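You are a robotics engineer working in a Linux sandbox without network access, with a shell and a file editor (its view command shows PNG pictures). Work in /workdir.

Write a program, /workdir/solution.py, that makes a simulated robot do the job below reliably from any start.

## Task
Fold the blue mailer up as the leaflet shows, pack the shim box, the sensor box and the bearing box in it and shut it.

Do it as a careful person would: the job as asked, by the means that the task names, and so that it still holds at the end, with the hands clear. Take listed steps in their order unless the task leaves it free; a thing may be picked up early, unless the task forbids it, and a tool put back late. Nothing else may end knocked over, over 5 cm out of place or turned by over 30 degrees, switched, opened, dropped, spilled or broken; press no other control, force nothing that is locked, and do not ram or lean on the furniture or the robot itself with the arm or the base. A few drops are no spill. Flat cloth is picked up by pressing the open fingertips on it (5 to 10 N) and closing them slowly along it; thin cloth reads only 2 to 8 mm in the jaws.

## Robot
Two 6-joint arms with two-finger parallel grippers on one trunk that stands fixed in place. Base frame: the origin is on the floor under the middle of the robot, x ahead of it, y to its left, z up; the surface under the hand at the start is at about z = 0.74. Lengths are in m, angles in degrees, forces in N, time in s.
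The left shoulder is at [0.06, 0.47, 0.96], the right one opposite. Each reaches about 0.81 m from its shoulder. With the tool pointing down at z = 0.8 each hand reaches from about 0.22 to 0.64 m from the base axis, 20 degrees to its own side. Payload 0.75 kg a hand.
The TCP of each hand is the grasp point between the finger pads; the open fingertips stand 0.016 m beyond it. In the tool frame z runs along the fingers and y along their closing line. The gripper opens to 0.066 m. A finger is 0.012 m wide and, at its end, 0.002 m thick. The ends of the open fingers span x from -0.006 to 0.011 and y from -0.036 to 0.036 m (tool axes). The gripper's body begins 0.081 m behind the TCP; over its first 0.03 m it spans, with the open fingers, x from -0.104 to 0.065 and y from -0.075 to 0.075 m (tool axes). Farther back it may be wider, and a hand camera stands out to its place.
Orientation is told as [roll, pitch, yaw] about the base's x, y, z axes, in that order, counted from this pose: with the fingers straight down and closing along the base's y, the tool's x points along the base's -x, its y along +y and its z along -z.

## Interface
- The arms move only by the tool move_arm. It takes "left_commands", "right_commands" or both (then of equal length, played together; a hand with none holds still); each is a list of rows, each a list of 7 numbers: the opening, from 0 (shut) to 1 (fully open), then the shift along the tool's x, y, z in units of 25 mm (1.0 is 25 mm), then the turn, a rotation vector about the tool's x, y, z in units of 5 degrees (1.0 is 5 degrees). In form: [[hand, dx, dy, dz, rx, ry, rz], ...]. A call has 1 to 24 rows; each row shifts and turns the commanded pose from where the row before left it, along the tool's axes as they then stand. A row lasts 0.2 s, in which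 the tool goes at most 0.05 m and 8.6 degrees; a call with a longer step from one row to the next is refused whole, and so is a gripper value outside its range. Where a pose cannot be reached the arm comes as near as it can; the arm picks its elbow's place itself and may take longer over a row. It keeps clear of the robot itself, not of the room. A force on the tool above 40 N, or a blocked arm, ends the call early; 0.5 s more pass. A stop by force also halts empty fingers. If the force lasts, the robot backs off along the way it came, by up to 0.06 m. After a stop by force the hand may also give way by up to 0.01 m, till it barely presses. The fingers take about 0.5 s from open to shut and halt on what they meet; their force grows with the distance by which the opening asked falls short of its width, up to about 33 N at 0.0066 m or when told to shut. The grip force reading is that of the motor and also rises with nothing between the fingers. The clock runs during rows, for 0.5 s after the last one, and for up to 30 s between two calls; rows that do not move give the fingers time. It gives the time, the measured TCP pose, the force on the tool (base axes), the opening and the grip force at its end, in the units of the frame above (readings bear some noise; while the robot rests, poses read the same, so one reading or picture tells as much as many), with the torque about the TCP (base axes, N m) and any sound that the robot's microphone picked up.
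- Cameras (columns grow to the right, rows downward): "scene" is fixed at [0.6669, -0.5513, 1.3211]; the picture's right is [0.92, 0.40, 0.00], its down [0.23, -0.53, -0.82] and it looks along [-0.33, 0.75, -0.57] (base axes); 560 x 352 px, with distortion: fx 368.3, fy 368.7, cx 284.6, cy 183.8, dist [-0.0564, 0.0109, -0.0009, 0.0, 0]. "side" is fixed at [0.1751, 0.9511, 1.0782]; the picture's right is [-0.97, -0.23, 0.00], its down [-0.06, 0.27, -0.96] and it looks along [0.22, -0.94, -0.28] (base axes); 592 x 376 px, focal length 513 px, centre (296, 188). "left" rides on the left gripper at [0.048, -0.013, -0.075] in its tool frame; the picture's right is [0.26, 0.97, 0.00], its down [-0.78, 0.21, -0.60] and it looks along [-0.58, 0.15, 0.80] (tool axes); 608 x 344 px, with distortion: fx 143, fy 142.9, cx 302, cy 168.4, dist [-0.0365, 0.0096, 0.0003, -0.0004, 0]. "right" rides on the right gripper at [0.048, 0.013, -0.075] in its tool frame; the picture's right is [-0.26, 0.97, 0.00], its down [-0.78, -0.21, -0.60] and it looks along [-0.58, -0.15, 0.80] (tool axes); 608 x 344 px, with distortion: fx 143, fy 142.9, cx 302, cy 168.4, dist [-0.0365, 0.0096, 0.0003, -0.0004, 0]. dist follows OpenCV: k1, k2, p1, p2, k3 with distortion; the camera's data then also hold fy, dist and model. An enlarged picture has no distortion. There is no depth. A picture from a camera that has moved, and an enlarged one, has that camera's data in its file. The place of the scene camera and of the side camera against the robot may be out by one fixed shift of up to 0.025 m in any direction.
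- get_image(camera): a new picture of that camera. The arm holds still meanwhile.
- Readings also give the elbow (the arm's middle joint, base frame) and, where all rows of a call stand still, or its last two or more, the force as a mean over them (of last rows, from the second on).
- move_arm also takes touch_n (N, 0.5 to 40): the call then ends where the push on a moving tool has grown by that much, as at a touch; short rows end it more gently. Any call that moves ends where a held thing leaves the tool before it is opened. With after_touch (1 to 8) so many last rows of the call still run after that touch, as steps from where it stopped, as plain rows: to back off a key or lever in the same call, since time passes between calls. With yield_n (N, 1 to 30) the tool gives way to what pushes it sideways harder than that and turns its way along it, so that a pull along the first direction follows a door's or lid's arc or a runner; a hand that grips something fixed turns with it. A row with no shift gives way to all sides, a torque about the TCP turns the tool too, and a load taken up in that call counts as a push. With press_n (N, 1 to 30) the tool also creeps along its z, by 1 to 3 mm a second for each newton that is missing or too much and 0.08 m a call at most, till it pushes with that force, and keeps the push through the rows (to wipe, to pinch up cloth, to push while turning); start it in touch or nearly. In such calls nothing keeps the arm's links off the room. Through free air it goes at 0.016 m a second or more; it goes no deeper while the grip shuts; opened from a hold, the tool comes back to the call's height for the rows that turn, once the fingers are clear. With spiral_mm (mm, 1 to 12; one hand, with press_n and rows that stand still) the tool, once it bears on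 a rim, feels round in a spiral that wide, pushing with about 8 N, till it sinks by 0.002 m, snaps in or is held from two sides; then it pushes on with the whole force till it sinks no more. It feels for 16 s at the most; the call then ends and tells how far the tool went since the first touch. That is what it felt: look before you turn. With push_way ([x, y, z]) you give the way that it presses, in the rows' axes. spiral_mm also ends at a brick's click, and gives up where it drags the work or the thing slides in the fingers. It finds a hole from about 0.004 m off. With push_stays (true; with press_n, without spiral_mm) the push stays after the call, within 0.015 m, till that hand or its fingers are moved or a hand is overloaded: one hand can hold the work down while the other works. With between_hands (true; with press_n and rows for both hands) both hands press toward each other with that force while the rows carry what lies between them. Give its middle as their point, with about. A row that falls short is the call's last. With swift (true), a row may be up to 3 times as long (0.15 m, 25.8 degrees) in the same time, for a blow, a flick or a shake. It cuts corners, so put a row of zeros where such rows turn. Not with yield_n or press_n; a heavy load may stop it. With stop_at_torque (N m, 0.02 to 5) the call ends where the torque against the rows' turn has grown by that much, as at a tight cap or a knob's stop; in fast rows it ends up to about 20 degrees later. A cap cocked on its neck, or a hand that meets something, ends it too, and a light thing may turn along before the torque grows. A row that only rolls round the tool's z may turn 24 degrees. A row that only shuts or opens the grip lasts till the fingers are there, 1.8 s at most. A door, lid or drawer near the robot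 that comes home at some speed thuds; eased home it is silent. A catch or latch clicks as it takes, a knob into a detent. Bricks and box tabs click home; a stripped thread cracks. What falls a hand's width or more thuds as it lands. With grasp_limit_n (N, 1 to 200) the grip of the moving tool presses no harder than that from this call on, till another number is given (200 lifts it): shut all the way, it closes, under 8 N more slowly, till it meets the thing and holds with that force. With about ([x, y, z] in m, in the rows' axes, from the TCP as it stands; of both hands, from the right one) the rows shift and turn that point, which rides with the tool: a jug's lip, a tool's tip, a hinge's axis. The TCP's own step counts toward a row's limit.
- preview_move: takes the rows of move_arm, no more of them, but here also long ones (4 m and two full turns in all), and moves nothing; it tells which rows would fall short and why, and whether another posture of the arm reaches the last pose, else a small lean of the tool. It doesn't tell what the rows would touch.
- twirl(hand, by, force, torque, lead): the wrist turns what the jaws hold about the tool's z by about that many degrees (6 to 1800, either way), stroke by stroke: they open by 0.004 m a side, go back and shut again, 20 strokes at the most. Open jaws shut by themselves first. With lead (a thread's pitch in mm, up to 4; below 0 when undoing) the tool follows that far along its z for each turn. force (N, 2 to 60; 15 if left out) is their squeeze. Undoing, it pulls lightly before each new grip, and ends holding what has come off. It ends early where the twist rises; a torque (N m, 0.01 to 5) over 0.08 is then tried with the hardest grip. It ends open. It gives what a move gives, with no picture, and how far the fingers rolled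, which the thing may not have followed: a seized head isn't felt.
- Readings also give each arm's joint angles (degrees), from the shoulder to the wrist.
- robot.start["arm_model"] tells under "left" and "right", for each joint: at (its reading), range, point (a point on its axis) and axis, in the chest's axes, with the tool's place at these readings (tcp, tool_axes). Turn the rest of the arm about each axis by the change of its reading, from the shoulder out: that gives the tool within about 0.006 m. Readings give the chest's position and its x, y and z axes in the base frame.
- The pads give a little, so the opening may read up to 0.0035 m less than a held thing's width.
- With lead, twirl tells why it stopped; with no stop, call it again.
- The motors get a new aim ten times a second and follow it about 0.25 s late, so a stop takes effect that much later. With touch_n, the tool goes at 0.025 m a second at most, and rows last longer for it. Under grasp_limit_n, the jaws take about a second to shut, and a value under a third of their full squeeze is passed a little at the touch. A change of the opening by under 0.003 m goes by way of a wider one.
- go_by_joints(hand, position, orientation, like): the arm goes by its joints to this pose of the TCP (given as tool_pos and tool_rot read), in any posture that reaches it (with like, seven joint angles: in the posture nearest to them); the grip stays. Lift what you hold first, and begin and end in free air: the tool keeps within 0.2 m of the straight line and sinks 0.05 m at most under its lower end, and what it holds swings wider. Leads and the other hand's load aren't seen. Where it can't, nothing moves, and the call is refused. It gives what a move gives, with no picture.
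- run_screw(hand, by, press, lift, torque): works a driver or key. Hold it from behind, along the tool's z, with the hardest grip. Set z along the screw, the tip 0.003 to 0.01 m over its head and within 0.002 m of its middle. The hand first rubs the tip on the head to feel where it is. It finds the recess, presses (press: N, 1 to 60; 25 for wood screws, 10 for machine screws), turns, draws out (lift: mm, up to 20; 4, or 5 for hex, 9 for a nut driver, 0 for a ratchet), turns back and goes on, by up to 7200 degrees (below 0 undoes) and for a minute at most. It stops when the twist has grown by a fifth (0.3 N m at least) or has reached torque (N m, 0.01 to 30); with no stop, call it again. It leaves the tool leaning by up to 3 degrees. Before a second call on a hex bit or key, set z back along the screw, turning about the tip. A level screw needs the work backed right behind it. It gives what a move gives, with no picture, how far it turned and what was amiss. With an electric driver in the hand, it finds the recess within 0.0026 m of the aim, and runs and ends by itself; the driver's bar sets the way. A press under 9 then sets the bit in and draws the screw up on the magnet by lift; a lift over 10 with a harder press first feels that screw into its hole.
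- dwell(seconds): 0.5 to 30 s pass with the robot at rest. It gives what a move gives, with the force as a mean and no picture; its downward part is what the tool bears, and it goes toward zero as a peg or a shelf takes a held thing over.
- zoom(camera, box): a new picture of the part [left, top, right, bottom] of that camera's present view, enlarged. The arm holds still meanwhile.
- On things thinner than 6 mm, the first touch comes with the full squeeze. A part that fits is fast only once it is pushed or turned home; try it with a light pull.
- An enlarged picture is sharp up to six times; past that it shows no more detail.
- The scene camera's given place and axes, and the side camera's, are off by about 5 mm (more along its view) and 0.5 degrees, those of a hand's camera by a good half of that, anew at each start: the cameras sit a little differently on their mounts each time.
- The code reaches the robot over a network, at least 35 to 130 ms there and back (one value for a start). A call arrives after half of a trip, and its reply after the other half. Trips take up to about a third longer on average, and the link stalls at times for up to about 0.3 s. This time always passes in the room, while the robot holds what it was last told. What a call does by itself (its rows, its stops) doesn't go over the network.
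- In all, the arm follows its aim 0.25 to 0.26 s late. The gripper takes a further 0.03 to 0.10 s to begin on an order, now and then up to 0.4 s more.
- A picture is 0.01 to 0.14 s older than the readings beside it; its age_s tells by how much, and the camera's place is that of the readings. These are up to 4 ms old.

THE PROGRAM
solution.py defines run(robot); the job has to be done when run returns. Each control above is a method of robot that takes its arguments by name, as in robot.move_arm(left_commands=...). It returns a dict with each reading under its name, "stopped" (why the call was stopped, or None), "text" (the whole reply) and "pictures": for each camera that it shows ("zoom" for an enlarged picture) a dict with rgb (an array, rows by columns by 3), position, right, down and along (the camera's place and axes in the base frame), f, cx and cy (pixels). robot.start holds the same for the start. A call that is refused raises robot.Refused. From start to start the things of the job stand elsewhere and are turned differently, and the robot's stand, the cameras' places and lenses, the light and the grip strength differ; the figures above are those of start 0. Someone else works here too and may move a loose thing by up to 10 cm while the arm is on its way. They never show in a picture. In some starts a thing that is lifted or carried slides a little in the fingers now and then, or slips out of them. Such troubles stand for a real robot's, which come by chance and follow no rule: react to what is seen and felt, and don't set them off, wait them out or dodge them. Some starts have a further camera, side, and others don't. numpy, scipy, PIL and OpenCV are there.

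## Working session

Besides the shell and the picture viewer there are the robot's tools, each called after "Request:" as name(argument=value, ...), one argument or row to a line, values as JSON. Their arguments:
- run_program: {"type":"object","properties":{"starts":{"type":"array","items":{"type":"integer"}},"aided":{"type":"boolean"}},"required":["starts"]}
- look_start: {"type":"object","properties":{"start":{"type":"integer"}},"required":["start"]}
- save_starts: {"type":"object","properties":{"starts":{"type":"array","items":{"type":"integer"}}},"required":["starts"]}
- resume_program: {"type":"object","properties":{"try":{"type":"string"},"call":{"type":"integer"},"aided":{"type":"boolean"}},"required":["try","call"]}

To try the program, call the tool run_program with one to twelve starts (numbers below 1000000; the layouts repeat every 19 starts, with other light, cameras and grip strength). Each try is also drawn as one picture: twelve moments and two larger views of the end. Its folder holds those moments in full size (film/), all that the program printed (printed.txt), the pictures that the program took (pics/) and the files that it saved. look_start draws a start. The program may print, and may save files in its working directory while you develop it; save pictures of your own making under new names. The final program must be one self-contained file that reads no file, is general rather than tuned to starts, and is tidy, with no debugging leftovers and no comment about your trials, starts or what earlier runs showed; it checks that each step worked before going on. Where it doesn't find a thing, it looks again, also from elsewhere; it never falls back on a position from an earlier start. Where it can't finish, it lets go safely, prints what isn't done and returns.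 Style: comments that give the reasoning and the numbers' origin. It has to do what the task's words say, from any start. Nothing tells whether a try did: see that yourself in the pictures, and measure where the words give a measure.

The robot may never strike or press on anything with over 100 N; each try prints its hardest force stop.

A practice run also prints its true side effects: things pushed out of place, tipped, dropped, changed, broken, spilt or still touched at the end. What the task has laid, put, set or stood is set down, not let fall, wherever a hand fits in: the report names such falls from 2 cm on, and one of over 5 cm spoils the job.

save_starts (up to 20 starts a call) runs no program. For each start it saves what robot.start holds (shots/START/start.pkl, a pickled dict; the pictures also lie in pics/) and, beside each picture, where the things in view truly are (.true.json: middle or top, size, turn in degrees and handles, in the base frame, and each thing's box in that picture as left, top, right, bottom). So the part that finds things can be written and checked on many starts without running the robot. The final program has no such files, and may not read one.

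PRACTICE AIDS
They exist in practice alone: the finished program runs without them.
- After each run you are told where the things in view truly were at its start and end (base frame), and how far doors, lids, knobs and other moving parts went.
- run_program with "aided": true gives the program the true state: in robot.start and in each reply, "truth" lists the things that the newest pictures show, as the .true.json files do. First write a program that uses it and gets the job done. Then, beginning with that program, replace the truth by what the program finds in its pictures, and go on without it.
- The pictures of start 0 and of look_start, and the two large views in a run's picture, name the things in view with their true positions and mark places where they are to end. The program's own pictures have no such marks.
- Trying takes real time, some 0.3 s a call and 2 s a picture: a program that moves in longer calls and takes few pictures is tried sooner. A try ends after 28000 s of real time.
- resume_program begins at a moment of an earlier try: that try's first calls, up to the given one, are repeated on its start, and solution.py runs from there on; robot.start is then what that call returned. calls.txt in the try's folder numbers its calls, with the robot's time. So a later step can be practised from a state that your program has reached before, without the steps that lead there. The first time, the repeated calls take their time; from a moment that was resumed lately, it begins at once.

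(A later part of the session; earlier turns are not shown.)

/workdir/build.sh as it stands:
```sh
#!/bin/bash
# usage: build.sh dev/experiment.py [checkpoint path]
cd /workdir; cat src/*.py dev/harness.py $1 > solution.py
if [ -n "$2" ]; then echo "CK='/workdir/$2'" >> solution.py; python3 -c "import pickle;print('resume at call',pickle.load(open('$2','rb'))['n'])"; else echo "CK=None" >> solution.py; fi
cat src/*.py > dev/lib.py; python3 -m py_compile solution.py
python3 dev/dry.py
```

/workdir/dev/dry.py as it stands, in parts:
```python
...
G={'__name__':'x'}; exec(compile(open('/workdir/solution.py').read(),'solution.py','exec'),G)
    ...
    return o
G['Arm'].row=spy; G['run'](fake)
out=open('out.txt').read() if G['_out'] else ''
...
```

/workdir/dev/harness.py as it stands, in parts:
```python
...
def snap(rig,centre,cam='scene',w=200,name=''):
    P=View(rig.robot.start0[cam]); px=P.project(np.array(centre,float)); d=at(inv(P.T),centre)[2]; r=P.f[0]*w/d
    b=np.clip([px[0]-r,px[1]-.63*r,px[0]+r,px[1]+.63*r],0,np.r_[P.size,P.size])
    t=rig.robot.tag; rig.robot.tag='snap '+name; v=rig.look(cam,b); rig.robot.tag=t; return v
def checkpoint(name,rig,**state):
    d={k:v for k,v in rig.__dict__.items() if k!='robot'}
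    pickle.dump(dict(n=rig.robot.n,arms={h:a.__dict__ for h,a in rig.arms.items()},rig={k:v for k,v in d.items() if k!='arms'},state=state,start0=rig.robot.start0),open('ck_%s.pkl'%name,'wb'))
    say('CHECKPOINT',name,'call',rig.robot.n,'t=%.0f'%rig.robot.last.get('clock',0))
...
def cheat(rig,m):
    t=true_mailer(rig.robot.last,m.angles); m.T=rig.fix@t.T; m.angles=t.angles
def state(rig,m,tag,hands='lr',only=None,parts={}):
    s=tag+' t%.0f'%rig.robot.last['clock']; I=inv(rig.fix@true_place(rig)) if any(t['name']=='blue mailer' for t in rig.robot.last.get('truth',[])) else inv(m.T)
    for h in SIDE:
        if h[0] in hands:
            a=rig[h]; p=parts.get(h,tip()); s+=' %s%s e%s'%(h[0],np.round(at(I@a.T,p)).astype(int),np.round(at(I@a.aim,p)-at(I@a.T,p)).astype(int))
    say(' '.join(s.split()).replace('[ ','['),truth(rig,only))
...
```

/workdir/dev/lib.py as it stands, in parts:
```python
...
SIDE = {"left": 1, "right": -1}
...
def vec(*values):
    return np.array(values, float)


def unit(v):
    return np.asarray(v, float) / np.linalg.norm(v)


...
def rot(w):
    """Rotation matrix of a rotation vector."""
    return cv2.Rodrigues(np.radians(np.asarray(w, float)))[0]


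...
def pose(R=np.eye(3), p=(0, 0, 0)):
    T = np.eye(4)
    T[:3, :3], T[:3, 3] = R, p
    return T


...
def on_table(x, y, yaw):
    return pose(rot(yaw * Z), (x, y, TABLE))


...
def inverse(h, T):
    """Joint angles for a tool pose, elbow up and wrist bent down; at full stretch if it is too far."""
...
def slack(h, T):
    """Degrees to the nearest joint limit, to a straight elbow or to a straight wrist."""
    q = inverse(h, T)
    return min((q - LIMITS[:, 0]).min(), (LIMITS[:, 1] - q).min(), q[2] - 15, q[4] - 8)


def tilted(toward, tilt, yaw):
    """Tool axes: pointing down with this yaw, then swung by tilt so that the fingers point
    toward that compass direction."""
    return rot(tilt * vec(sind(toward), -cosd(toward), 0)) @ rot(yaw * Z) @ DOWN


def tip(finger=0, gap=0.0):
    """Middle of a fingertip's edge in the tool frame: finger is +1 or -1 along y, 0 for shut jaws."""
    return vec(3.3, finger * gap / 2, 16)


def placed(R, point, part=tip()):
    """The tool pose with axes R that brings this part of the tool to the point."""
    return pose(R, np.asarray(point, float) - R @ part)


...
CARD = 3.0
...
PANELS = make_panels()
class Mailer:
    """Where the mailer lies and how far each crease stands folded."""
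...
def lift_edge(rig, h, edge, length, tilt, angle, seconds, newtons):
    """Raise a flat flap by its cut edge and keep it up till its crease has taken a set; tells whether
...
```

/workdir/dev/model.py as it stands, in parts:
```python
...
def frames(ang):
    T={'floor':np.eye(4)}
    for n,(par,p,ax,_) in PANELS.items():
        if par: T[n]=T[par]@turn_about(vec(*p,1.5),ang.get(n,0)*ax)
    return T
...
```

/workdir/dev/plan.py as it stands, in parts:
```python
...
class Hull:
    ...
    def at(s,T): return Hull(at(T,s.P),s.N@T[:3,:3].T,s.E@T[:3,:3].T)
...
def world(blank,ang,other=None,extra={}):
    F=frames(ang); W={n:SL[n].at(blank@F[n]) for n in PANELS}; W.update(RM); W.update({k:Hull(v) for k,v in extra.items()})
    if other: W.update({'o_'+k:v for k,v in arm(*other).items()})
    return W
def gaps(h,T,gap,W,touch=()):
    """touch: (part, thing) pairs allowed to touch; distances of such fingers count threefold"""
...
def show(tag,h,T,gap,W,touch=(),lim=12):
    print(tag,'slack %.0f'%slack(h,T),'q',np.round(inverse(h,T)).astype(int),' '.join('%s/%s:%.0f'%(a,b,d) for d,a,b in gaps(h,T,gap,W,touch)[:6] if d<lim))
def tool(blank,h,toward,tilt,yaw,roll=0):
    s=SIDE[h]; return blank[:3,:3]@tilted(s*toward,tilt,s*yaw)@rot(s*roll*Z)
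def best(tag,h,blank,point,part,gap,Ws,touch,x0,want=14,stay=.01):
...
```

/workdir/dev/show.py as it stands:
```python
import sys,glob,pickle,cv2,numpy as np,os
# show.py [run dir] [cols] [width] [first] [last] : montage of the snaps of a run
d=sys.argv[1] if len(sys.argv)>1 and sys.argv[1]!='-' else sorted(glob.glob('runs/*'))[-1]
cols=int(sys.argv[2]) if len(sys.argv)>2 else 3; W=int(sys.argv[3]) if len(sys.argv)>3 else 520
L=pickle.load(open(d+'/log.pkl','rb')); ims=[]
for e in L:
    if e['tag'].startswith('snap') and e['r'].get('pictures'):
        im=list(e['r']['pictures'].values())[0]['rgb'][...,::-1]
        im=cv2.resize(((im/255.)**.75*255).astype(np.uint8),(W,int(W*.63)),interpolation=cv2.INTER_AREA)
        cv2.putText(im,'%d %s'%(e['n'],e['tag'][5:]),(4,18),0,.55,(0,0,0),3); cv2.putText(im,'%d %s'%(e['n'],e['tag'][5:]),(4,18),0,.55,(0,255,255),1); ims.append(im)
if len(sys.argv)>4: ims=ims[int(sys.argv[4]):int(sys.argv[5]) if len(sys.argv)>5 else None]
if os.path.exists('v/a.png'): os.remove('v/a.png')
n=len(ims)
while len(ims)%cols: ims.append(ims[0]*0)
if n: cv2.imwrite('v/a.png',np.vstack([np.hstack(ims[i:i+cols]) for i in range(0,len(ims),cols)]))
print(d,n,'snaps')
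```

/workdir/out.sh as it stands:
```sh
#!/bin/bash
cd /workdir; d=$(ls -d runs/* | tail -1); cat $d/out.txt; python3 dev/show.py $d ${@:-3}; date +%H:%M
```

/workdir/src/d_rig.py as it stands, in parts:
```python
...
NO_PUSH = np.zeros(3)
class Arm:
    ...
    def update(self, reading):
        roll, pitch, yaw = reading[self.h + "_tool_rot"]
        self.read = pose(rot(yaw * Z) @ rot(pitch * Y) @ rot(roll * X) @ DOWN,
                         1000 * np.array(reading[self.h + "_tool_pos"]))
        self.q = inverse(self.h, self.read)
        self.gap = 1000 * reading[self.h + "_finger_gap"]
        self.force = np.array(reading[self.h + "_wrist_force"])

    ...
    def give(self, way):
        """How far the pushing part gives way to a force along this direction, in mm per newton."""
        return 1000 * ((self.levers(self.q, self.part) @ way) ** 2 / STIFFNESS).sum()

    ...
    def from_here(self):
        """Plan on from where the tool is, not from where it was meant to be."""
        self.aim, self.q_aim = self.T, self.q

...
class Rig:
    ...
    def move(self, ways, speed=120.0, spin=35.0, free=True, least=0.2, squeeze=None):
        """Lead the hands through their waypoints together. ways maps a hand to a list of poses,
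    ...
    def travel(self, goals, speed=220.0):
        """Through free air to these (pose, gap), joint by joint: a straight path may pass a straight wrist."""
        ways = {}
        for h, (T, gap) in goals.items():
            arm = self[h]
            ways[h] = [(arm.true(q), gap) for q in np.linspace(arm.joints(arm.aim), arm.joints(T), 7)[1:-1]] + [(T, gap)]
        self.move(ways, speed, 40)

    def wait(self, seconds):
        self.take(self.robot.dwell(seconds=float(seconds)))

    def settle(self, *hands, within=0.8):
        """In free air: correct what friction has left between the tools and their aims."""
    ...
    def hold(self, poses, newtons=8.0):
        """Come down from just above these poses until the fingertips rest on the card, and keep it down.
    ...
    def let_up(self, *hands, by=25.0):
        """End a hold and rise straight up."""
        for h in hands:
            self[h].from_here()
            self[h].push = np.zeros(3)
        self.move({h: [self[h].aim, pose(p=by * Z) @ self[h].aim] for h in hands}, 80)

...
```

```bash
cd /workdir; ./out.sh 2
```

```text
held t130 l[5 344 225] e[-3 0 -5] r[0 -158 5] e[0 0 0] M(336,-5,1 y4 t0) B=51 Lbe=9 Rtop=1
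in t135 l[99 81 42] e[3 0 -1] r[1 -158 5] e[0 0 0] M(336,-5,6 y4 t3) B=51 Lbe=9 Lout=-1 Rfe=2 Rout=2 Rtop=1
th 58 F0.0 give2.4 t136 l[90 82 49] e[2 -1 1] r[1 -158 5] e[0 0 0] M(336,-5,6 y4 t3) B=54 Lbe=9 Lout=-1 Lwing=2 Rfe=2 Rout=2 Rtop=2
th 70 F0.2 give3.0 t137 l[81 82 54] e[0 0 2] r[1 -157 5] e[0 0 0] M(336,-5,6 y4 t3) B=64 Lbe=9 Lout=-1 Lwing=1 Rfe=2 Rbe=-1 Rout=2 Rtop=2
th 82 F0.4 give3.6 t138 l[72 82 60] e[-1 -2 1] r[1 -157 5] e[0 0 0] M(334,-5,7 y5 t3) B=75 Lbe=9 Lout=-1 Lwing=1 Rfe=2 Rbe=-2 Rout=2 Rtop=2
th 94 F1.1 give3.9 t140 l[65 83 60] e[-4 -4 1] r[1 -158 5] e[0 0 0] M(333,-5,4 y5 t2) B=84 Lbe=9 Lout=-1 Lwing=1 Rfe=2 Rbe=-2 Rout=2 Rtop=2
th 106 F1.6 give4.0 t141 l[58 83 57] e[-4 -5 3] r[0 -159 5] e[1 0 0] M(329,-4,2 y7 t1) B=93 Lbe=9 Lout=-1 Lwing=1 Rfe=1 Rbe=-2 Rout=1 Rtop=2
th 118 F3.0 give3.7 t142 l[52 84 57] e[-9 -6 -1] r[1 -159 5] e[1 0 0] M(328,-4,3 y7 t2) B=100 Lbe=9 Lout=-1 Rfe=2 Rbe=-2 Rout=2 Rtop=2
th 130 F5.5 give3.2 t143 l[47 89 52] e[-14 -11 -2] r[0 -160 5] e[1 0 0] M(328,-5,3 y7 t2) B=108 Lbe=10 Lout=-1 Lwing=-5 Rfe=2 Rbe=-2 Rout=2 Rtop=2
th 142 F8.6 give2.7 t144 l[41 92 45] e[-17 -14 -3] r[0 -160 5] e[1 0 0] M(328,-5,2 y7 t1) B=117 Lbe=11 Lout=-4 Ltop=2 Lwing=-14 Rfe=1 Rbe=-2 Rout=1 Rtop=2 Rwing=-10
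th 152 F7.6 give2.2 t149 l[38 90 28] e[-6 -12 6] r[0 -161 5] e[1 2 0] M(318,-7,1 y10 t0) B=136 Lbe=-1 Ltop=1 Lwing=-7 Rfe=1 Rbe=-2 Rtop=1 Rwing=-1
th 152 F6.4 give2.2 t152 l[37 89 27] e[-5 -12 6] r[1 -162 5] e[1 2 0] M(318,-7,1 y10 t0) B=136 Lbe=-2 Ltop=1 Lwing=-7 Rfe=1 Rbe=-2 Rtop=1 Rwing=-1
th 152 F5.1 give2.2 t156 l[37 89 27] e[-4 -12 6] r[1 -162 6] e[1 3 0] M(317,-7,1 y10 t0) B=136 Lbe=-2 Ltop=1 Lwing=-7 Rfe=1 Rbe=-2 Rtop=1 Rwing=-1
th 152 F3.8 give2.2 t160 l[37 88 28] e[-4 -11 6] r[1 -162 6] e[1 3 0] M(317,-7,1 y11 t0) B=136 Lbe=-2 Ltop=1 Lwing=-7 Rfe=1 Rbe=-2 Rtop=1 Rwing=-1
th 152 F2.6 give2.2 t164 l[38 88 28] e[-4 -10 6] r[0 -162 6] e[2 3 0] M(317,-7,1 y11 t0) B=135 Lbe=-1 Ltop=1 Lwing=-7 Rfe=1 Rbe=-2 Rtop=1 Rwing=-1
back 130 t165 l[45 77 47] e[5 -1 3] r[0 -162 6] e[2 3 0] M(317,-7,1 y11 t0) B=111 Lbe=3 Ltop=1 Lwing=-6 Rfe=1 Rbe=-1 Rtop=1
back 110 t166 l[65 74 58] e[3 0 1] r[0 -162 6] e[2 3 0] M(317,-7,1 y11 t0) B=101 Lbe=3 Lwing=-6 Rfe=1 Rbe=-1 Rtop=1 Rwing=-1
back 90 t168 l[88 72 64] e[1 -1 -2] r[0 -162 6] e[2 3 0] M(317,-7,1 y11 t0) B=77 Lbe=3 Ltop=1 Lwing=-6 Rfe=1 Rbe=-1 Rtop=1
back 75 t169 l[102 70 58] e[2 -1 0] r[0 -162 6] e[2 3 0] M(317,-7,1 y11 t0) B=77 Lbe=3 Lwing=-6 Rfe=1 Rbe=-1 Rtop=1 Rwing=-1
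out t172 l[65 322 214] e[-5 18 6] r[0 -162 6] e[2 3 0] M(317,-7,1 y11 t0) B=77 Lin=1 Lwing=-6 Rfe=1 Rbe=-1 Rtop=1 Rwing=-1
free t174 l[64 323 214] e[-4 17 6] r[-1 -161 56] e[1 -1 -1] M(317,-7,1 y11 t0) B=77 tuck=-1 Lwing=-6 Rfe=1 Rbe=-1 Rtop=1 Rwing=-1
CHECKPOINT b90 call 117 t=174
runs/034_start1 4 snaps
08:37
```

View /workdir/v/a.png

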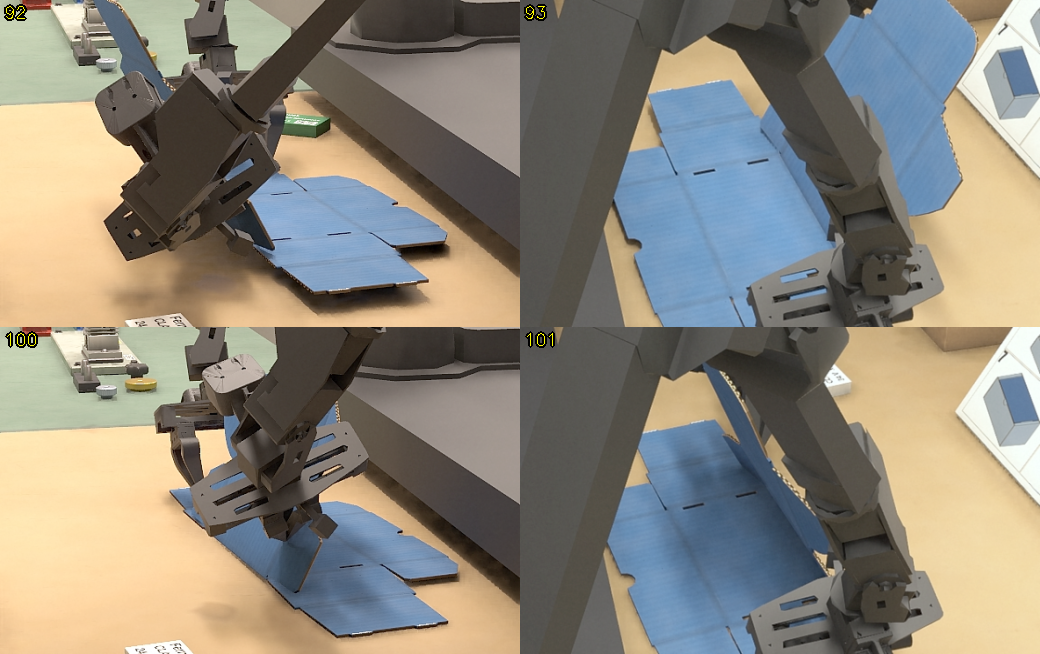

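```bash
cd /workdir/dev; cat > p4.py <<'E'
from plan import *
blank=on_table(340,0,0)
T_=[(a,b) for a in('tip+1','tip-1','f+1','f-1') for b in ('B','Lbe')]
def pinch(th,gam,r=60,y=76,out=0):
    R=blank[:3,:3]@rot(-th*Y)@rot(-gam*Z)@rot(-out*X)@tilted(-90,90,0)
    return placed(R,at(blank@frames(dict(B=th))['B'],(56.5+r,y,1.5)),tip())
for th in (98,110,118,124,130):
  for gam,out in ((5,0),(12,0),(20,0),(12,10)):
    F=pinch(th,gam,out=out); ang=dict(B=th,Lbe=0)
    g=[x for x in gaps('left',F,3,world(blank,ang),T_) if not x[1].startswith('tip')]
    print(th,gam,out,'z',np.round(F[:3,2],2),'slack %.0f'%slack('left',F),np.round(inverse('left',F)).astype(int),' '.join('%s/%s:%.0f'%(a,b,d) for d,a,b in g[:4] if d<14))
F=pinch(118,12)
for y in (0,-30):
  for th in (118,152):
    best('poker %d %d'%(y,th),'right',blank,at(blank@frames(dict(B=th))['B'],(56.5+58,y,-2)),tip(),0,world(blank,dict(B=th),('left',F,3) if th<130 else None),[('tip+1','B'),('tip-1','B')],(-130,30,-130),want=10)
    best('poker %d %d'%(y,th),'right',blank,at(blank@frames(dict(B=th))['B'],(56.5+58,y,-2)),tip(),0,world(blank,dict(B=th),('left',F,3) if th<130 else None),[('tip+1','B'),('tip-1','B')],(-130,30,-20),want=10)
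E
time python3 p4.py
```

```text
98 5 0 z [ 0.  -1.  -0.1] slack 5 [  29   50  110  117   76 -170] camera/Lout:0 camera/Ltop:0 camera/Lin:1 f+1/Lwing:2
98 12 0 z [ 0.  -1.  -0.2] slack 7 [  30   46  112  115   67 -168] f-1/Lwing:1 f+1/Lwing:1 f+1/lid:6 f-1/lid:6
98 20 0 z [ 0.1 -0.9 -0.3] slack 12 [  31   41  113  113   58 -163] f+1/Lwing:1 f-1/Lwing:1 f+1/lid:4 f-1/lid:4
98 12 10 z [-0.1 -1.  -0.2] slack 18 [  28   48  104  101   69 -157] f-1/Lwing:-7 f+1/Lwing:4 f+1/lid:6 f-1/lid:6
110 5 0 z [ 0.  -1.  -0.1] slack 0 [ 30  50 113 120  77 175] camera/Ltop:-5 camera/Lin:-4 camera/table:-2 camera/Lout:-2
110 12 0 z [ 0.1 -1.  -0.2] slack -1 [ 32  46 116 121  68 176] f+1/Lwing:1 f-1/Lwing:1 camera/Ltop:6 camera/Lin:6
110 20 0 z [ 0.1 -0.9 -0.3] slack -3 [ 34  40 118 123  59 178] f+1/Lwing:1 f-1/Lwing:1 f+1/lid:4 f-1/lid:4
110 12 10 z [-0.1 -1.  -0.2] slack 2 [  29   46  109  105   67 -173] f-1/Lwing:-7 f+1/Lwing:4 f+1/lid:6 f-1/lid:6
118 5 0 z [ 0.  -1.  -0.1] slack 10 [ 31  51 114 122  77 165] camera/Ltop:-8 camera/Lin:-8 camera/table:-5 camera/Lout:-2
118 12 0 z [ 0.1 -1.  -0.2] slack 10 [ 33  46 118 125  70 165] f+1/Lwing:1 f-1/Lwing:1 camera/Ltop:2 camera/Lin:2
118 20 0 z [ 0.2 -0.9 -0.3] slack 10 [ 35  41 121 129  60 165] f+1/Lwing:1 f-1/Lwing:1 f+1/lid:4 f-1/lid:4
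118 12 10 z [-0.1 -1.  -0.3] slack -1 [ 30  45 112 109  66 176] f-1/Lwing:-7 f+1/Lwing:4 f+1/lid:6 f-1/lid:6
124 5 0 z [ 0.1 -1.  -0.1] slack 18 [ 32  51 115 123  78 157] camera/Lin:-10 camera/Ltop:-9 camera/table:-8 rail/Lin:-5
124 12 0 z [ 0.1 -1.  -0.2] slack 18 [ 34  47 119 128  71 157] camera/Ltop:-1 camera/Lin:-1 f+1/Lwing:1 f-1/Lwing:1
124 20 0 z [ 0.2 -0.9 -0.3] slack 19 [ 37  42 123 134  62 156] f+1/Lwing:1 f-1/Lwing:1 f+1/lid:4 f-1/lid:4
124 12 10 z [-0.  -1.  -0.3] slack 8 [ 31  45 115 113  65 167] f-1/Lwing:-7 f+1/Lwing:4 f+1/lid:6 f-1/lid:6
130 5 0 z [ 0.1 -1.  -0.1] slack 18 [ 32  52 116 124  79 150] rail/Lin:-15 camera/Lin:-12 rail/table:-12 camera/table:-10
130 12 0 z [ 0.1 -1.  -0.2] slack 22 [ 35  48 120 130  73 149] rail/Lin:-6 camera/Lin:-4 rail/table:-3 camera/Ltop:-3
130 20 0 z [ 0.2 -0.9 -0.3] slack 27 [ 38  43 124 138  65 147] f+1/Lwing:1 f-1/Lwing:1 f+1/lid:4 f-1/lid:4
130 12 10 z [-0.  -1.  -0.3] slack 16 [ 32  45 116 116  65 159] f-1/Lwing:-7 f+1/Lwing:4 camera/Lin:6 camera/Ltop:6
poker 0 118 [-131   48 -103] slack 14 q [ 40  56  62  51  73 -84] tip+1/lid:8 f+1/lid:9
poker 0 118 [-129   54  -10] slack 13 q [38 57 64 58 73  3] tip+1/lid:7 tip-1/lid:8 f-1/lid:9 f+1/lid:9
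poker 0 152 [-132   34 -127] slack 19 q [ 46  51  69  38  63 -99] tip+1/lid:10
poker 0 152 [-132   33  -19] slack 18 q [46 52 68 37 64 10] tip+1/lid:10 tip-1/lid:10
poker -30 118 [-137   49 -108] slack 15 q [ 37  55  64  50  78 -89] tip+1/lid:8 f+1/lid:11 tip-1/lid:12
poker -30 118 [-134   53  -12] slack 14 q [36 56 66 54 77  2] tip+1/lid:7 tip-1/lid:9 f-1/lid:10 f+1/lid:10
poker -30 152 [-132   34 -127] slack 23 q [  44   47   77   39   61 -104] tip+1/lid:10
poker -30 152 [-131   33  -18] slack 23 q [44 47 77 38 61  5] tip+1/lid:9 tip-1/lid:10
real	0m1.077s
user	0m1.149s
sys	0m0.064s
```

```bash
cd /workdir/dev; cat > p4.py <<'E'
from plan import *
blank=on_table(385,40,5)
T_=[('tip+1','B'),('tip-1','B')]
H=placed(tool(blank,'right',0,45,-90),at(blank,(-42,-20,4.5)))
for th in (120,128,134): show('hold %d'%th,'right',H,0,world(blank,dict(B=th)),[('tip+1','floor'),('tip-1','floor')])
def poke(th,toward,tilt,roll,r=58,y=72): return placed(tool(blank,'left',toward,tilt,toward+90,roll),at(blank@frames(dict(B=th))['B'],(56.5+r,y,-3)),tip())
for th,toward,tilt in ((52,-122,80),(65,-125,77),(80,-128,73),(95,-130,66),(110,-130,58),(130,-130,45),(155,-130,35)):
  for roll in (30,50,70):
    F=poke(th,toward,tilt,roll); ang=dict(B=th,Lbe=9)
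    g=[x for x in gaps('left',F,0,world(blank,ang),T_) if not x[1].startswith('tip')]
    print(th,roll,'slack %.0f'%slack('left',F),np.round(inverse('left',F)).astype(int),' '.join('%s/%s:%.0f'%(a,b,d) for d,a,b in g[:4] if d<14))
E
time python3 p4.py
```

```text
hold 120 slack 18 q [ 74  52  80 -62  49  23] tip+1/table:3 tip-1/table:4 tip+1/F:5 f+1/F:7 f+1/table:10 tip-1/F:12
hold 128 slack 18 q [ 74  52  80 -62  49  23] tip+1/table:3 tip-1/table:4 tip+1/F:5 rail/lid:6 f+1/F:7 rail/tuck:8
hold 134 slack 18 q [ 74  52  80 -62  49  23] rail/lid:-11 rail/tuck:-11 tip+1/table:3 tip-1/table:4 tip+1/F:5 f+1/F:7
52 30 slack 0 [ 18  70  58  76  91 -69] rail/table:-17 rail/Lwing:-9 f-1/Lbe:-2 f-1/Lwing:-1
52 50 slack 1 [ 18  69  59  76  91 -89] f-1/Lwing:-5 rail/table:-4 rail/Lwing:-3 f-1/lid:-1
52 70 slack 1 [  18   69   59   76   91 -109] f-1/Lwing:-14 f-1/B:-7 f-1/Lbe:-2 f-1/lid:-0
65 30 slack 3 [ 18  67  60  73  91 -69] rail/Lwing:-6 rail/table:-3 f-1/Lbe:-1 f-1/B:3
65 50 slack 3 [ 18  67  61  73  91 -89] rail/Lwing:-2 f-1/Lbe:2 f-1/lid:3 f-1/Lwing:3
65 70 slack 4 [  18   66   61   73   91 -109] f-1/Lwing:-2 f-1/lid:1 f-1/Lbe:1 f-1/B:4
80 30 slack 7 [ 20  63  63  69  90 -69] f-1/Lbe:1 rail/Lwing:2 f-1/lid:7 f+1/Lbe:7
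80 50 slack 7 [ 20  63  64  69  90 -89] rail/Lwing:2 f-1/Lbe:3 f-1/lid:6 f-1/Lwing:6
80 70 slack 7 [  20   63   64   69   90 -109] f-1/lid:4 f-1/Lwing:4 f-1/Lbe:5 rail/Lwing:10
95 30 slack 12 [ 22  58  69  63  86 -69] f-1/Lbe:3 f+1/Lbe:8 f-1/lid:8 f-1/Lwing:9
95 50 slack 12 [ 22  58  69  63  86 -89] f-1/Lbe:4 f-1/lid:8 f-1/Lwing:9 f+1/Lbe:10
95 70 slack 12 [  22   58   69   63   86 -109] f-1/Lbe:6 f-1/lid:7 f-1/Lwing:7 rail/Lwing:12
110 30 slack 18 [ 24  52  76  58  79 -68] f-1/Lbe:5 f-1/lid:8 f+1/Lbe:8 f-1/Lwing:10
110 50 slack 18 [ 24  52  76  58  79 -88] f-1/Lbe:5 f-1/lid:10 f+1/Lbe:10 f-1/Lwing:11
110 70 slack 18 [  24   52   76   58   78 -108] f-1/Lbe:6 f-1/lid:9 f-1/Lwing:10 f+1/Lbe:12
130 30 slack 25 [ 29  45  83  49  68 -63] f-1/Lbe:9 f-1/lid:10 f-1/Lwing:10 f+1/Lbe:10
130 50 slack 25 [ 29  45  83  49  68 -83] f-1/Lbe:8 f-1/lid:11 f+1/Lbe:11 f-1/Lwing:13
130 70 slack 25 [  29   45   84   49   68 -103] f-1/Lbe:9 f-1/lid:12 f+1/Lbe:13 f-1/Lwing:13
155 30 slack 28 [ 33  42  88  42  59 -57] f+1/Lbe:12 f-1/Lbe:12
155 50 slack 28 [ 33  42  88  42  59 -77] f-1/Lbe:12 f+1/Lbe:12 f-1/lid:13
155 70 slack 28 [ 33  42  89  42  59 -97] f-1/Lbe:12 f+1/Lbe:13
real	0m0.541s
user	0m0.648s
sys	0m0.039s
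```

```bash
cd /workdir/dev; cat > p4.py <<'E'
from plan import *
blank=on_table(385,20,0)
T_=[('tip+1','B'),('tip+1','lid'),('tip+1','Lwing'),('tip+1','Lbe')]
for x0 in ((-95,66,-5),(-70,60,20)):
  x0=vec(*x0)
  for th in (110,122,134,144,154):
    W=world(blank,dict(B=th,Lbe=3)); P=at(blank@frames(dict(B=th))['B'],(56.5+57,80,0))
    T=lambda x:placed(tool(blank,'left',x[0],x[1],x[0]+90,95+x[2]),P,tip(1,66))
    def cost(x): return sum(max(0,(3 if b in('Lwing','Lbe') else 10)-d)**2*(.5 if b in('Lwing','Lbe') else 1) for d,_,b in gaps('left',T(x),66,W,T_))+max(0,10-slack('left',T(x)))**2+.01*((x-x0)**2).sum()
    x0=minimize(cost,x0,method='Nelder-Mead',options=dict(initial_simplex=np.vstack([x0,x0+12*np.eye(3)]),xatol=1,fatol=.3,maxfev=250)).x
    show('%d %s'%(th,np.round(x0+(0,0,95)).astype(int)),'left',T(x0),66,W,T_,lim=10)
E
time python3 p4.py
```

```text
110 [-95  66  90] slack 27 q [  26   41  110   96   59 -148] rail/Lwing:7
122 [-95  66  90] slack 25 q [  27   41  112   98   59 -150] f+1/Lbe:9 rail/Lwing:9
134 [-95  66  91] slack 21 q [  28   42  114  100   59 -154] f-1/Lwing:3 f+1/Lbe:7
144 [-102   59  109] slack 9 q [  28   42  110   87   56 -166] f-1/Lwing:1 camera/Lin:10
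154 [-84  56 104] slack 5 q [  35   37  121  116   44 -170] f-1/Lwing:-17 tip-1/F:8 rail/Lwing:8 tip-1/floor:8 tip-1/Lfe:9 camera/Lin:10
110 [-91  66 130] slack 7 q [ 26  43 111 102  58 168] f+1/Lwing:1 f+1/B:5 f+1/Lbe:5 rail/Lwing:9 f-1/Ltop:9 f-1/Lout:9
122 [-81  64 124] slack 9 q [ 31  40 120 119  52 166] rail/Lwing:2 camera/Lin:9 tip-1/floor:10 tip-1/Lout:10
134 [-92  51 115] slack 10 q [  31   35  115   92   43 -165] rail/Lwing:3
144 [-85  48 113] slack 10 q [  35   33  118  101   35 -165] f-1/Lwing:-0 rail/Lwing:2 tip-1/Lout:10 tip-1/floor:10
154 [-72  26 127] slack 10 q [ 46  30 112  38  18 -97] f-1/Lwing:-18 tip-1/Lout:5 tip-1/Lfe:6 tip-1/floor:8 tip-1/table:8 tip-1/F:9
real	0m1.646s
user	0m1.701s
sys	0m0.067s
```

```bash
cd /workdir/dev; cat > p4.py <<'E'
from plan import *
blank=on_table(385,10,0)
TH=[(a,b) for a in('tip+1','tip-1') for b in ('floor','table','Rout')]
for p,ths in (((15,-40),(60,80)),((5,-30),(60,80)),((20,-80),(100,126)),((22,-86),(100,128))):
  Ws=[world(blank,dict(B=89,F=t)) for t in ths]
  for x0 in ((-80,40,10),(-80,40,-170),(-80,40,-80),(-80,40,100)):
    x0=vec(*x0); T=lambda x:placed(tool(blank,'right',*x),at(blank,(*p,4.5)))
    def cost(x): return sum(max(0,12-d)**2 for W in Ws for d,_,_ in gaps('right',T(x),0,W,TH))+max(0,15-slack('right',T(x)))**2+.005*((x-x0)**2).sum()
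    x=minimize(cost,x0,method='Nelder-Mead',options=dict(initial_simplex=np.vstack([x0,x0+10*np.eye(3)]),xatol=1,fatol=.5,maxfev=150)).x
    show('%s %s'%(p,np.round(x).astype(int)),'right',T(x),0,Ws[-1],TH,lim=10)
T_=[('tip+1','F'),('tip+1','Lfe')]
for th,toward,tilt,roll,gap in ((0,-90,60,0,66),(12,-90,65,-5,66),(25,-85,72,-20,66),(40,-80,73,-35,66),(60,-80,70,-55,66),(80,-84,66,-75,66),(98,-85,64,-90,66),(112,-85,62,-90,56),(126,-82,58,-90,46),(140,-80,54,-90,36),(154,-80,50,-90,30)):
    F=placed(tool(blank,'left',toward,tilt,toward+90,roll),at(blank@frames(dict(F=th))['F'],(-56.5-57,80,0 if th else 3)),tip(1,gap))
    show('F %d'%th,'left',F,gap,world(blank,dict(B=89,F=th,Lfe=12)),T_,lim=10)
E
time python3 p4.py
```

```text
(15, -40) [-70  45  25] slack 11 q [ 45  42 104 116  19 -40] camera/F:3 bracket/Rwing:4 rail/lid:7 rail/Rfe:8 rail/Rtop:9 rail/Rout:9
(15, -40) [ -29   23 -176] slack 22 q [  57   44   87  -21   30 -104] 
(15, -40) [-64  44 -51] slack 6 q [  48   41  104  127   14 -127] camera/Rfe:-7 rail/F:-6 bracket/lid:-0 rail/Rwing:3 rail/Rfe:4 rail/Rbe:6
(15, -40) [-62  30 140] slack 7 q [ 50  41  96  24  15 168] bracket/Rfe:-2 camera/lid:2 rail/F:5 rail/Rwing:9
(5, -30) [-76  45  25] slack 14 q [ 45  43 102 102  22 -25] bracket/Rwing:1 camera/F:2 rail/Rfe:2 bracket/Rbe:4 rail/lid:6 rail/Rout:7
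(5, -30) [ -52   25 -179] slack 15 q [  54   42   90   -3   23 -122] 
(5, -30) [  0  20 -90] slack 20 q [ 60  50  72 -22  50 -16] rail/F:4 rail/lid:8
(5, -30) [-41  22 170] slack 21 q [  56   43   87  -12   29 -124] 
(20, -80) [-79  44   4] slack 19 q [ 38  41 105  93  27 -42] f+1/Rfe:5 f+1/Rbe:8 f-1/Rbe:8 f-1/Rfe:10
(20, -80) [ -94   44 -180] slack 24 q [ 35  43  99  76  38 151] camera/Rbe:1 f-1/Rfe:2 f+1/Rfe:6
(20, -80) [-86  49 -84] slack 27 q [  36   43  104   95   36 -133] f+1/Rfe:7 camera/Rin:9 rail/Rwing:9
(20, -80) [-85  39  97] slack 21 q [ 38  41 101  73  29  71] f-1/Rfe:6 rail/Rwing:9 bracket/Rin:9
(22, -86) [-77  42   4] slack 17 q [ 38  40 106  92  25 -42] f+1/Rfe:4 f+1/Rbe:7 f-1/Rbe:7 f-1/Rfe:9
(22, -86) [ -93   45 -180] slack 27 q [ 35  43 101  79  37 148] f-1/Rfe:3 f+1/Rfe:6 camera/Rbe:6
(22, -86) [-85  48 -85] slack 27 q [  35   42  105   94   35 -133] f+1/Rfe:8
(22, -86) [-84  38  96] slack 20 q [ 38  40 102  73  28  69] f-1/Rfe:7
F 0 slack 34 q [ 44  36 129 126  50 -76] f+1/Lfe:-3 tip+1/table:1 f+1/table:4 rail/table:9
F 12 slack 33 q [ 42  37 130 127  57 -73] f+1/Lfe:-28 rail/table:6 tip+1/table:9
F 25 slack 31 q [ 41  39 132 133  66 -63] f+1/Lfe:-3 rail/table:-1 f+1/table:9
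F 40 slack 32 q [ 41  38 133 138  66 -49] f+1/Lfe:4 rail/table:8 f+1/F:10
F 60 slack 35 q [ 38  35 131 133  60 -24] bracket/Lin:3 bracket/table:6 f+1/F:8 f+1/Lfe:8
F 80 slack 35 q [ 34  35 125 120  54   4] bracket/Lin:2 bracket/table:5
F 98 slack 34 q [ 32  36 121 115  52  23] bracket/Lin:1 bracket/table:4
F 112 slack 33 q [ 32  37 119 112  50  26] bracket/Lin:3 bracket/table:6
F 126 slack 34 q [ 33  36 118 113  44  29] bracket/Lin:6 bracket/table:9
F 140 slack 31 q [ 34  36 117 112  39  32] bracket/Lin:6 bracket/table:9
F 154 slack 26 q [ 35  36 115 106  34  37] bracket/Lin:5 bracket/table:8
real	0m4.738s
user	0m4.823s
sys	0m0.050s
```

```bash
cd /workdir; cat > src/f_walls.py <<'E'


# ---------------------------------------------------------------- front and back wall

def lean_on(rig, h, steps, newtons=0.0, speed=30):
    """Lead a fingertip through steps of (pose, gap, normal) against a springy flap. The arm is softer
    than the crease, so the push along the normal is raised by what the last step fell short."""
    arm = rig[h]
    for T, gap, normal in steps:
        rig.move({h: [(T, gap, newtons * normal)]}, speed, 20, free=False)
        short = normal @ (at(arm.aim, arm.part) - at(arm.T, arm.part))
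        newtons = float(np.clip(newtons + 0.7 * short / arm.give(normal), 0, 10))
        trace(rig, "lean F%.1f" % newtons)
    return newtons


def along(table, x):
    """The table's other columns, interpolated at x in its first."""
    table = np.array(table, float)
    return [np.interp(x, table[:, 0], column) for column in table.T[1:]]


# The left hand as a fork, one finger behind the wall's left end and the ear between the fingers:
# wall angle, then the tool's direction, tilt, roll and opening that keep it off the table and the lid.
FORK = {"back wall": [(0, -90, 60, 0, 66), (12, -90, 65, 5, 66), (25, -95, 72, 20, 66), (40, -100, 75, 35, 66),
                      (60, -100, 76, 55, 66), (80, -96, 74, 75, 66), (98, -95, 71, 92, 66), (112, -95, 67, 92, 66),
                      (134, -95, 65, 93, 66), (144, -99, 59, 100, 66), (160, -95, 52, 102, 66)],
        "front wall": [(0, -90, 60, 0, 66), (12, -90, 64, -5, 66), (25, -85, 68, -20, 66), (40, -80, 70, -35, 66),
                       (60, -80, 67, -55, 66), (80, -84, 63, -75, 66), (98, -85, 61, -90, 66), (112, -85, 59, -90, 56),
                       (126, -82, 56, -90, 46), (140, -80, 52, -90, 36), (160, -80, 46, -90, 30)]}


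def fork(mailer, wall, angle, y=82, z=0, r=57):
    """Pose, opening and push direction of the fork with its fingertip r up the wall's outer face."""
    toward, tilt, roll, gap = along(FORK[wall], angle)
    frame = mailer.frame(wall, {wall: angle})
    point = at(frame, (np.sign(PANELS[wall][1][0]) * (56.5 + r), y, z))
    return placed(mailer.tool("left", toward, tilt, toward + 90, roll), point, tip(1, gap)), gap, frame[:3, 2]


def hold_floor(rig, mailer, h, spot, lean, newtons=16):
    T = placed(mailer.tool(h, *lean), at(mailer.T, (*spot, CARD + 1.5)))
    rig.travel({h: (pose(p=40 * Z) @ T, 0)})
    rig.hold({h: T}, newtons)


def fork_out(rig, mailer, wall, angle):
    arm = rig["left"]
    out = fork(mailer, wall, angle, y=175)[0]
    rig.move({"left": [(fork(mailer, wall, angle)[0], arm.aim_gap, NO_PUSH), out, pose(p=70 * Z) @ out]}, 100)
    arm.part = tip()
E
cat >> src/d_rig.py <<'E'
E
cat >> dev/harness.py <<'E'
TR=dict(m=None,hands='lr',only=None)
def trace(rig,tag): state(rig,TR['m'],tag,TR['hands'],TR['only'],{h:rig[h].part for h in SIDE})
def revive(d):
    m=Mailer(np.eye(4)); m.__dict__.update(d); TR['m']=m; return m
E
cat > dev/x15.py <<'E'
def experiment(rig,m):
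    m=revive(m); h='left'; a=rig[h]; W='back wall'
    for attempt in range(3):
        ok=lift_edge(rig,h,m.T@pose(rot(90*Z),(92,142.5,0)),52.5,None,24,5,5.5); trace(rig,'lifted %d'%ok)
        if ok: break
    else: return
    cheat(rig,m); a.part=tip(1,66)
    def to(y,tilt,z): return placed(m.tool(h,-90,tilt,0),at(m.T,(104,y,z)),a.part)
    rig.move({h:[to(155,30,25),to(152,60,10),to(150,60,3)]},80); rig.settle(h)
    hold_floor(rig,m,'right',(5,-10),(5,30,-85),14); trace(rig,'held')
    rig.move({h:[fork(m,W,0,125,3,52)[0],(fork(m,W,0,88,3,52)[0],66,m.T[:3,:3]@vec(0,-1.5,0))]},30,free=False); trace(rig,'in')
    F=lean_on(rig,h,[fork(m,W,t) for t in (12,25,40,52,64,72)]); rig.wait(5); trace(rig,'up')
    T,g,n=fork(m,W,45); rig.move({h:[(T,g,NO_PUSH)]},40,free=False); fork_out(rig,m,W,28); trace(rig,'out')
    r=rig['right']; r.from_here(); d=on_table(385,15,0)[:3,3]-m.T[:3,3]
    rig.move({'right':[(pose(p=.1*d)@r.aim,0,6*unit(d)-12*Z),pose(p=d)@r.aim]},35,free=False); trace(rig,'dragged')
    rig.let_up('right'); cheat(rig,m); trace(rig,'free')
    checkpoint('b30',rig,m=m.__dict__)
    hold_floor(rig,m,'right',(-35,-15),(0,45,-90),18); cheat(rig,m); trace(rig,'held')
    a.part=tip(1,66); t0=m.angles[W]-6
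    rig.travel({h:(pose(p=50*Z)@fork(m,W,t0,175)[0],66)}); rig.move({h:[fork(m,W,t0,175)[0],fork(m,W,t0)[0]]},80); trace(rig,'in')
    F=lean_on(rig,h,[fork(m,W,t) for t in np.r_[np.arange(t0+14,120,12),122,126,126]])
    snap(rig,at(m.T,(0,0,70)),'scene',280)
    grip=r.aim; r.from_here(); r.push=NO_PUSH; away=pose(p=m.T[:3,:3]@vec(0,-230,25))@grip
    def deep(t,H): T,g,n=fork(m,W,t); return T,g,m.T[:3,:3]@vec(-H,0,-3.5)
    rig.move({h:[deep(128,2.2)]*3,'right':[r.aim,pose(p=10*Z)@grip,away]},150,free=False); trace(rig,'solo')
    for t,H in ((140,1.8),(148,1.3),(154,1)): rig.move({h:[deep(t,H)]},25,20,free=False); trace(rig,'deep %d'%t)
    for i in range(3): rig.wait(4); trace(rig,'wait')
    snap(rig,at(m.T,(0,0,70)),'scene',280);snap(rig,at(m.T,(0,50,50)),'side',220)
    rig.move({h:[deep(140,1.5),deep(126,1.8)]},25,20,free=False); trace(rig,'back')
    rig.move({'right':[pose(p=10*Z)@grip]},150); rig.hold({'right':grip},14); trace(rig,'held')
    T,g,n=fork(m,W,105); rig.move({h:[(T,g,n*1),(fork(m,W,88)[0],g,NO_PUSH)]},30,20,free=False); trace(rig,'back')
    fork_out(rig,m,W,82); rig.let_up('right'); cheat(rig,m); trace(rig,'free')
    checkpoint('b90',rig,m=m.__dict__)
E
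./build.sh dev/x15.py runs/022_start1/ck_shifted.pkl
```

```text
resume at call 37
dry: 31 s 
```

```bash
cd /workdir; python3 - <<'E'
s=open('dev/dry.py').read()
s=s.replace("G['Arm'].row=spy;","_le=G['lift_edge']; G['lift_edge']=lambda *a,**k:_le(*a,**k) or True\nG['Arm'].row=spy;")
open('dev/dry.py','w').write(s)
E
./build.sh dev/x15.py runs/022_start1/ck_shifted.pkl
```

```text
resume at call 37
dry: 95 s hold_floor:754 right rail/plate -20; hold_floor:754 right bracket/plate -2; hold_floor:754 right motor/plate 0; experiment:881 left rail/table 0; lean_on:720 left rail/table 3; experiment:886 right rail/plate -15; experiment:886 right bracket/plate 4; experiment:886 right motor/plate 7; experiment:891 right rail/plate -15; experiment:891 right bracket/plate -3; experiment:891 right motor/plate -2; experiment:893 right rail/plate -15; experiment:893 right bracket/plate 4; experiment:893 right motor/plate 7
```

```bash
cd /workdir; python3 - <<'E'
s=open('dev/dry.py').read()
s=s.replace("G['Arm'].row=spy;","G['cheat']=G['survey']=lambda *a,**k:None\nG['Arm'].row=spy;")
open('dev/dry.py','w').write(s)
s=open('dev/x15.py').read()
s=s.replace("rig.let_up('right'); cheat(rig,m); trace(rig,'free')\n    checkpoint('b30'","m.T=pose(p=d)@m.T; m.angles[W]=33; rig.let_up('right'); cheat(rig,m); trace(rig,'free')\n    checkpoint('b30'")
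open('dev/x15.py','w').write(s)
E
./build.sh dev/x15.py runs/022_start1/ck_shifted.pkl
```

```text
resume at call 37
dry: 92 s 
```

Request:
resume_program(
  try="022_start1",
  call=37,
  aided=true,
)

```text
start 1: the program ran to its end; ended at 165 s after 65 calls; force stops 0; side effects: none; picture: runs/035_start1/film.png
truly, at the start (base frame, m): blue mailer middle [0.298, -0.024, 0.741], turned -61.0 degrees; shim box middle [0.337, 0.45, 0.748], turned 135.0 degrees; blue mailer inside top [0.301, -0.022, 0.743], turned -61.0 degrees; sensor box middle [0.496, 0.313, 0.748], turned 99.0 degrees; bearing box middle [0.226, -0.379, 0.748], turned 143.0 degrees; blue mailer left lid wing middle [0.407, 0.16, 0.741], turned to 0.0 degrees (shut 90.0, open 0.0); blue mailer left back ear middle [0.323, 0.121, 0.741], turned to 0.0 degrees (shut 90.0, open 0.0); blue mailer right outer wall middle [0.36, -0.138, 0.741], turned to -0.0 degrees (shut 90.0, open 0.0); blue mailer right wall top middle [0.379, -0.173, 0.741], turned to 0.0 degrees (shut 90.0, open 0.0); blue mailer right front ear middle [0.272, -0.169, 0.741], turned to -0.0 degrees (shut 90.0, open 0.0); blue mailer right back ear middle [0.433, -0.081, 0.741], turned to 0.0 degrees (shut 90.0, open 0.0); blue mailer left inner wall middle [0.198, 0.16, 0.741], turned to 0.0 degrees (shut 90.0, open 0.0); blue mailer right inner wall middle [0.398, -0.207, 0.741], turned to 0.0 degrees (shut 90.0, open 0.0); blue mailer front wall middle [0.216, -0.068, 0.741], turned to -0.0 degrees (shut 90.0, open 0.0); blue mailer left wall top middle [0.216, 0.125, 0.741], turned to 0.0 degrees (shut 90.0, open 0.0); blue mailer back wall middle [0.379, 0.021, 0.741], turned to -0.0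 degrees (shut 90.0, open 0.0)
truly, at the end (base frame, m): blue mailer middle [0.376, 0.015, 0.741], turned -80.0 degrees; shim box middle [0.337, 0.45, 0.748], turned 135.0 degrees; blue mailer inside top [0.38, 0.016, 0.743], turned -80.0 degrees; sensor box middle [0.505, 0.221, 0.748], turned 98.0 degrees; bearing box middle [0.226, -0.379, 0.748], turned 143.0 degrees; blue mailer front wall middle [0.285, -0.002, 0.742], turned to 0.2 degrees (shut 90.0, open 0.0); blue mailer left lid wing middle [0.432, 0.137, 0.867], turned to -0.5 degrees (shut 90.0, open 0.0); blue mailer back wall middle [0.437, 0.027, 0.778], turned to 80.6 degrees (shut 90.0, open 0.0); blue mailer left back ear middle [0.417, 0.14, 0.776], turned to -1.5 degrees (shut 90.0, open 0.0); blue mailer right front ear middle [0.307, -0.115, 0.742], turned to 0.8 degrees (shut 90.0, open 0.0); blue mailer right outer wall middle [0.4, -0.113, 0.742], turned to 0.1 degrees (shut 90.0, open 0.0); blue mailer left front ear middle [0.265, 0.112, 0.742], turned to 0.2 degrees (shut 90.0, open 0.0); blue mailer lid middle [0.452, 0.029, 0.868], turned to -0.1 degrees (shut 90.0, open 0.0); blue mailer right back ear middle [0.459, -0.087, 0.776], turned to -1.1 degrees (shut 90.0, open 0.0); blue mailer left outer wall middle [0.352, 0.143, 0.741], turned to -0.0 degrees (shut 90.0, open 0.0); blue mailer left wall top middle [0.345, 0.182, 0.742], turned to 0.8 degrees (shut 90.0, open 0.0)
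truly, parts that move: blue mailer left lid wing turns from 90 (shut) to 0 (open) degrees: 0 at the start, -0.5 to 0.3 on the way, -0.5 at the end; blue mailer left back ear turns from 90 (shut) to 0 (open) degrees: 0 at the start, -8.3 to 24.2 on the way, -1.5 at the end; blue mailer right outer wall turns from 90 (shut) to 0 (open) degrees: -0 at the start, -0 to 1.1 on the way, 0.1 at the end; blue mailer right wall top turns from 90 (shut) to 0 (open) degrees: 0 at the start, 0 to 0.3 on the way, 0.1 at the end; blue mailer right front ear turns from 90 (shut) to 0 (open) degrees: -0 at the start, -0 to 0.8 on the way, 0.8 at the end; blue mailer right back ear turns from 90 (shut) to 0 (open) degrees: 0 at the start, -1.2 to 0.1 on the way, -1.1 at the end; blue mailer left inner wall turns from 90 (shut) to 0 (open) degrees: 0 at the start, 0 to 0 on the way, 0 at the end; blue mailer right inner wall turns from 90 (shut) to 0 (open) degrees: 0 at the start, 0 to 0 on the way, -0 at the end
```

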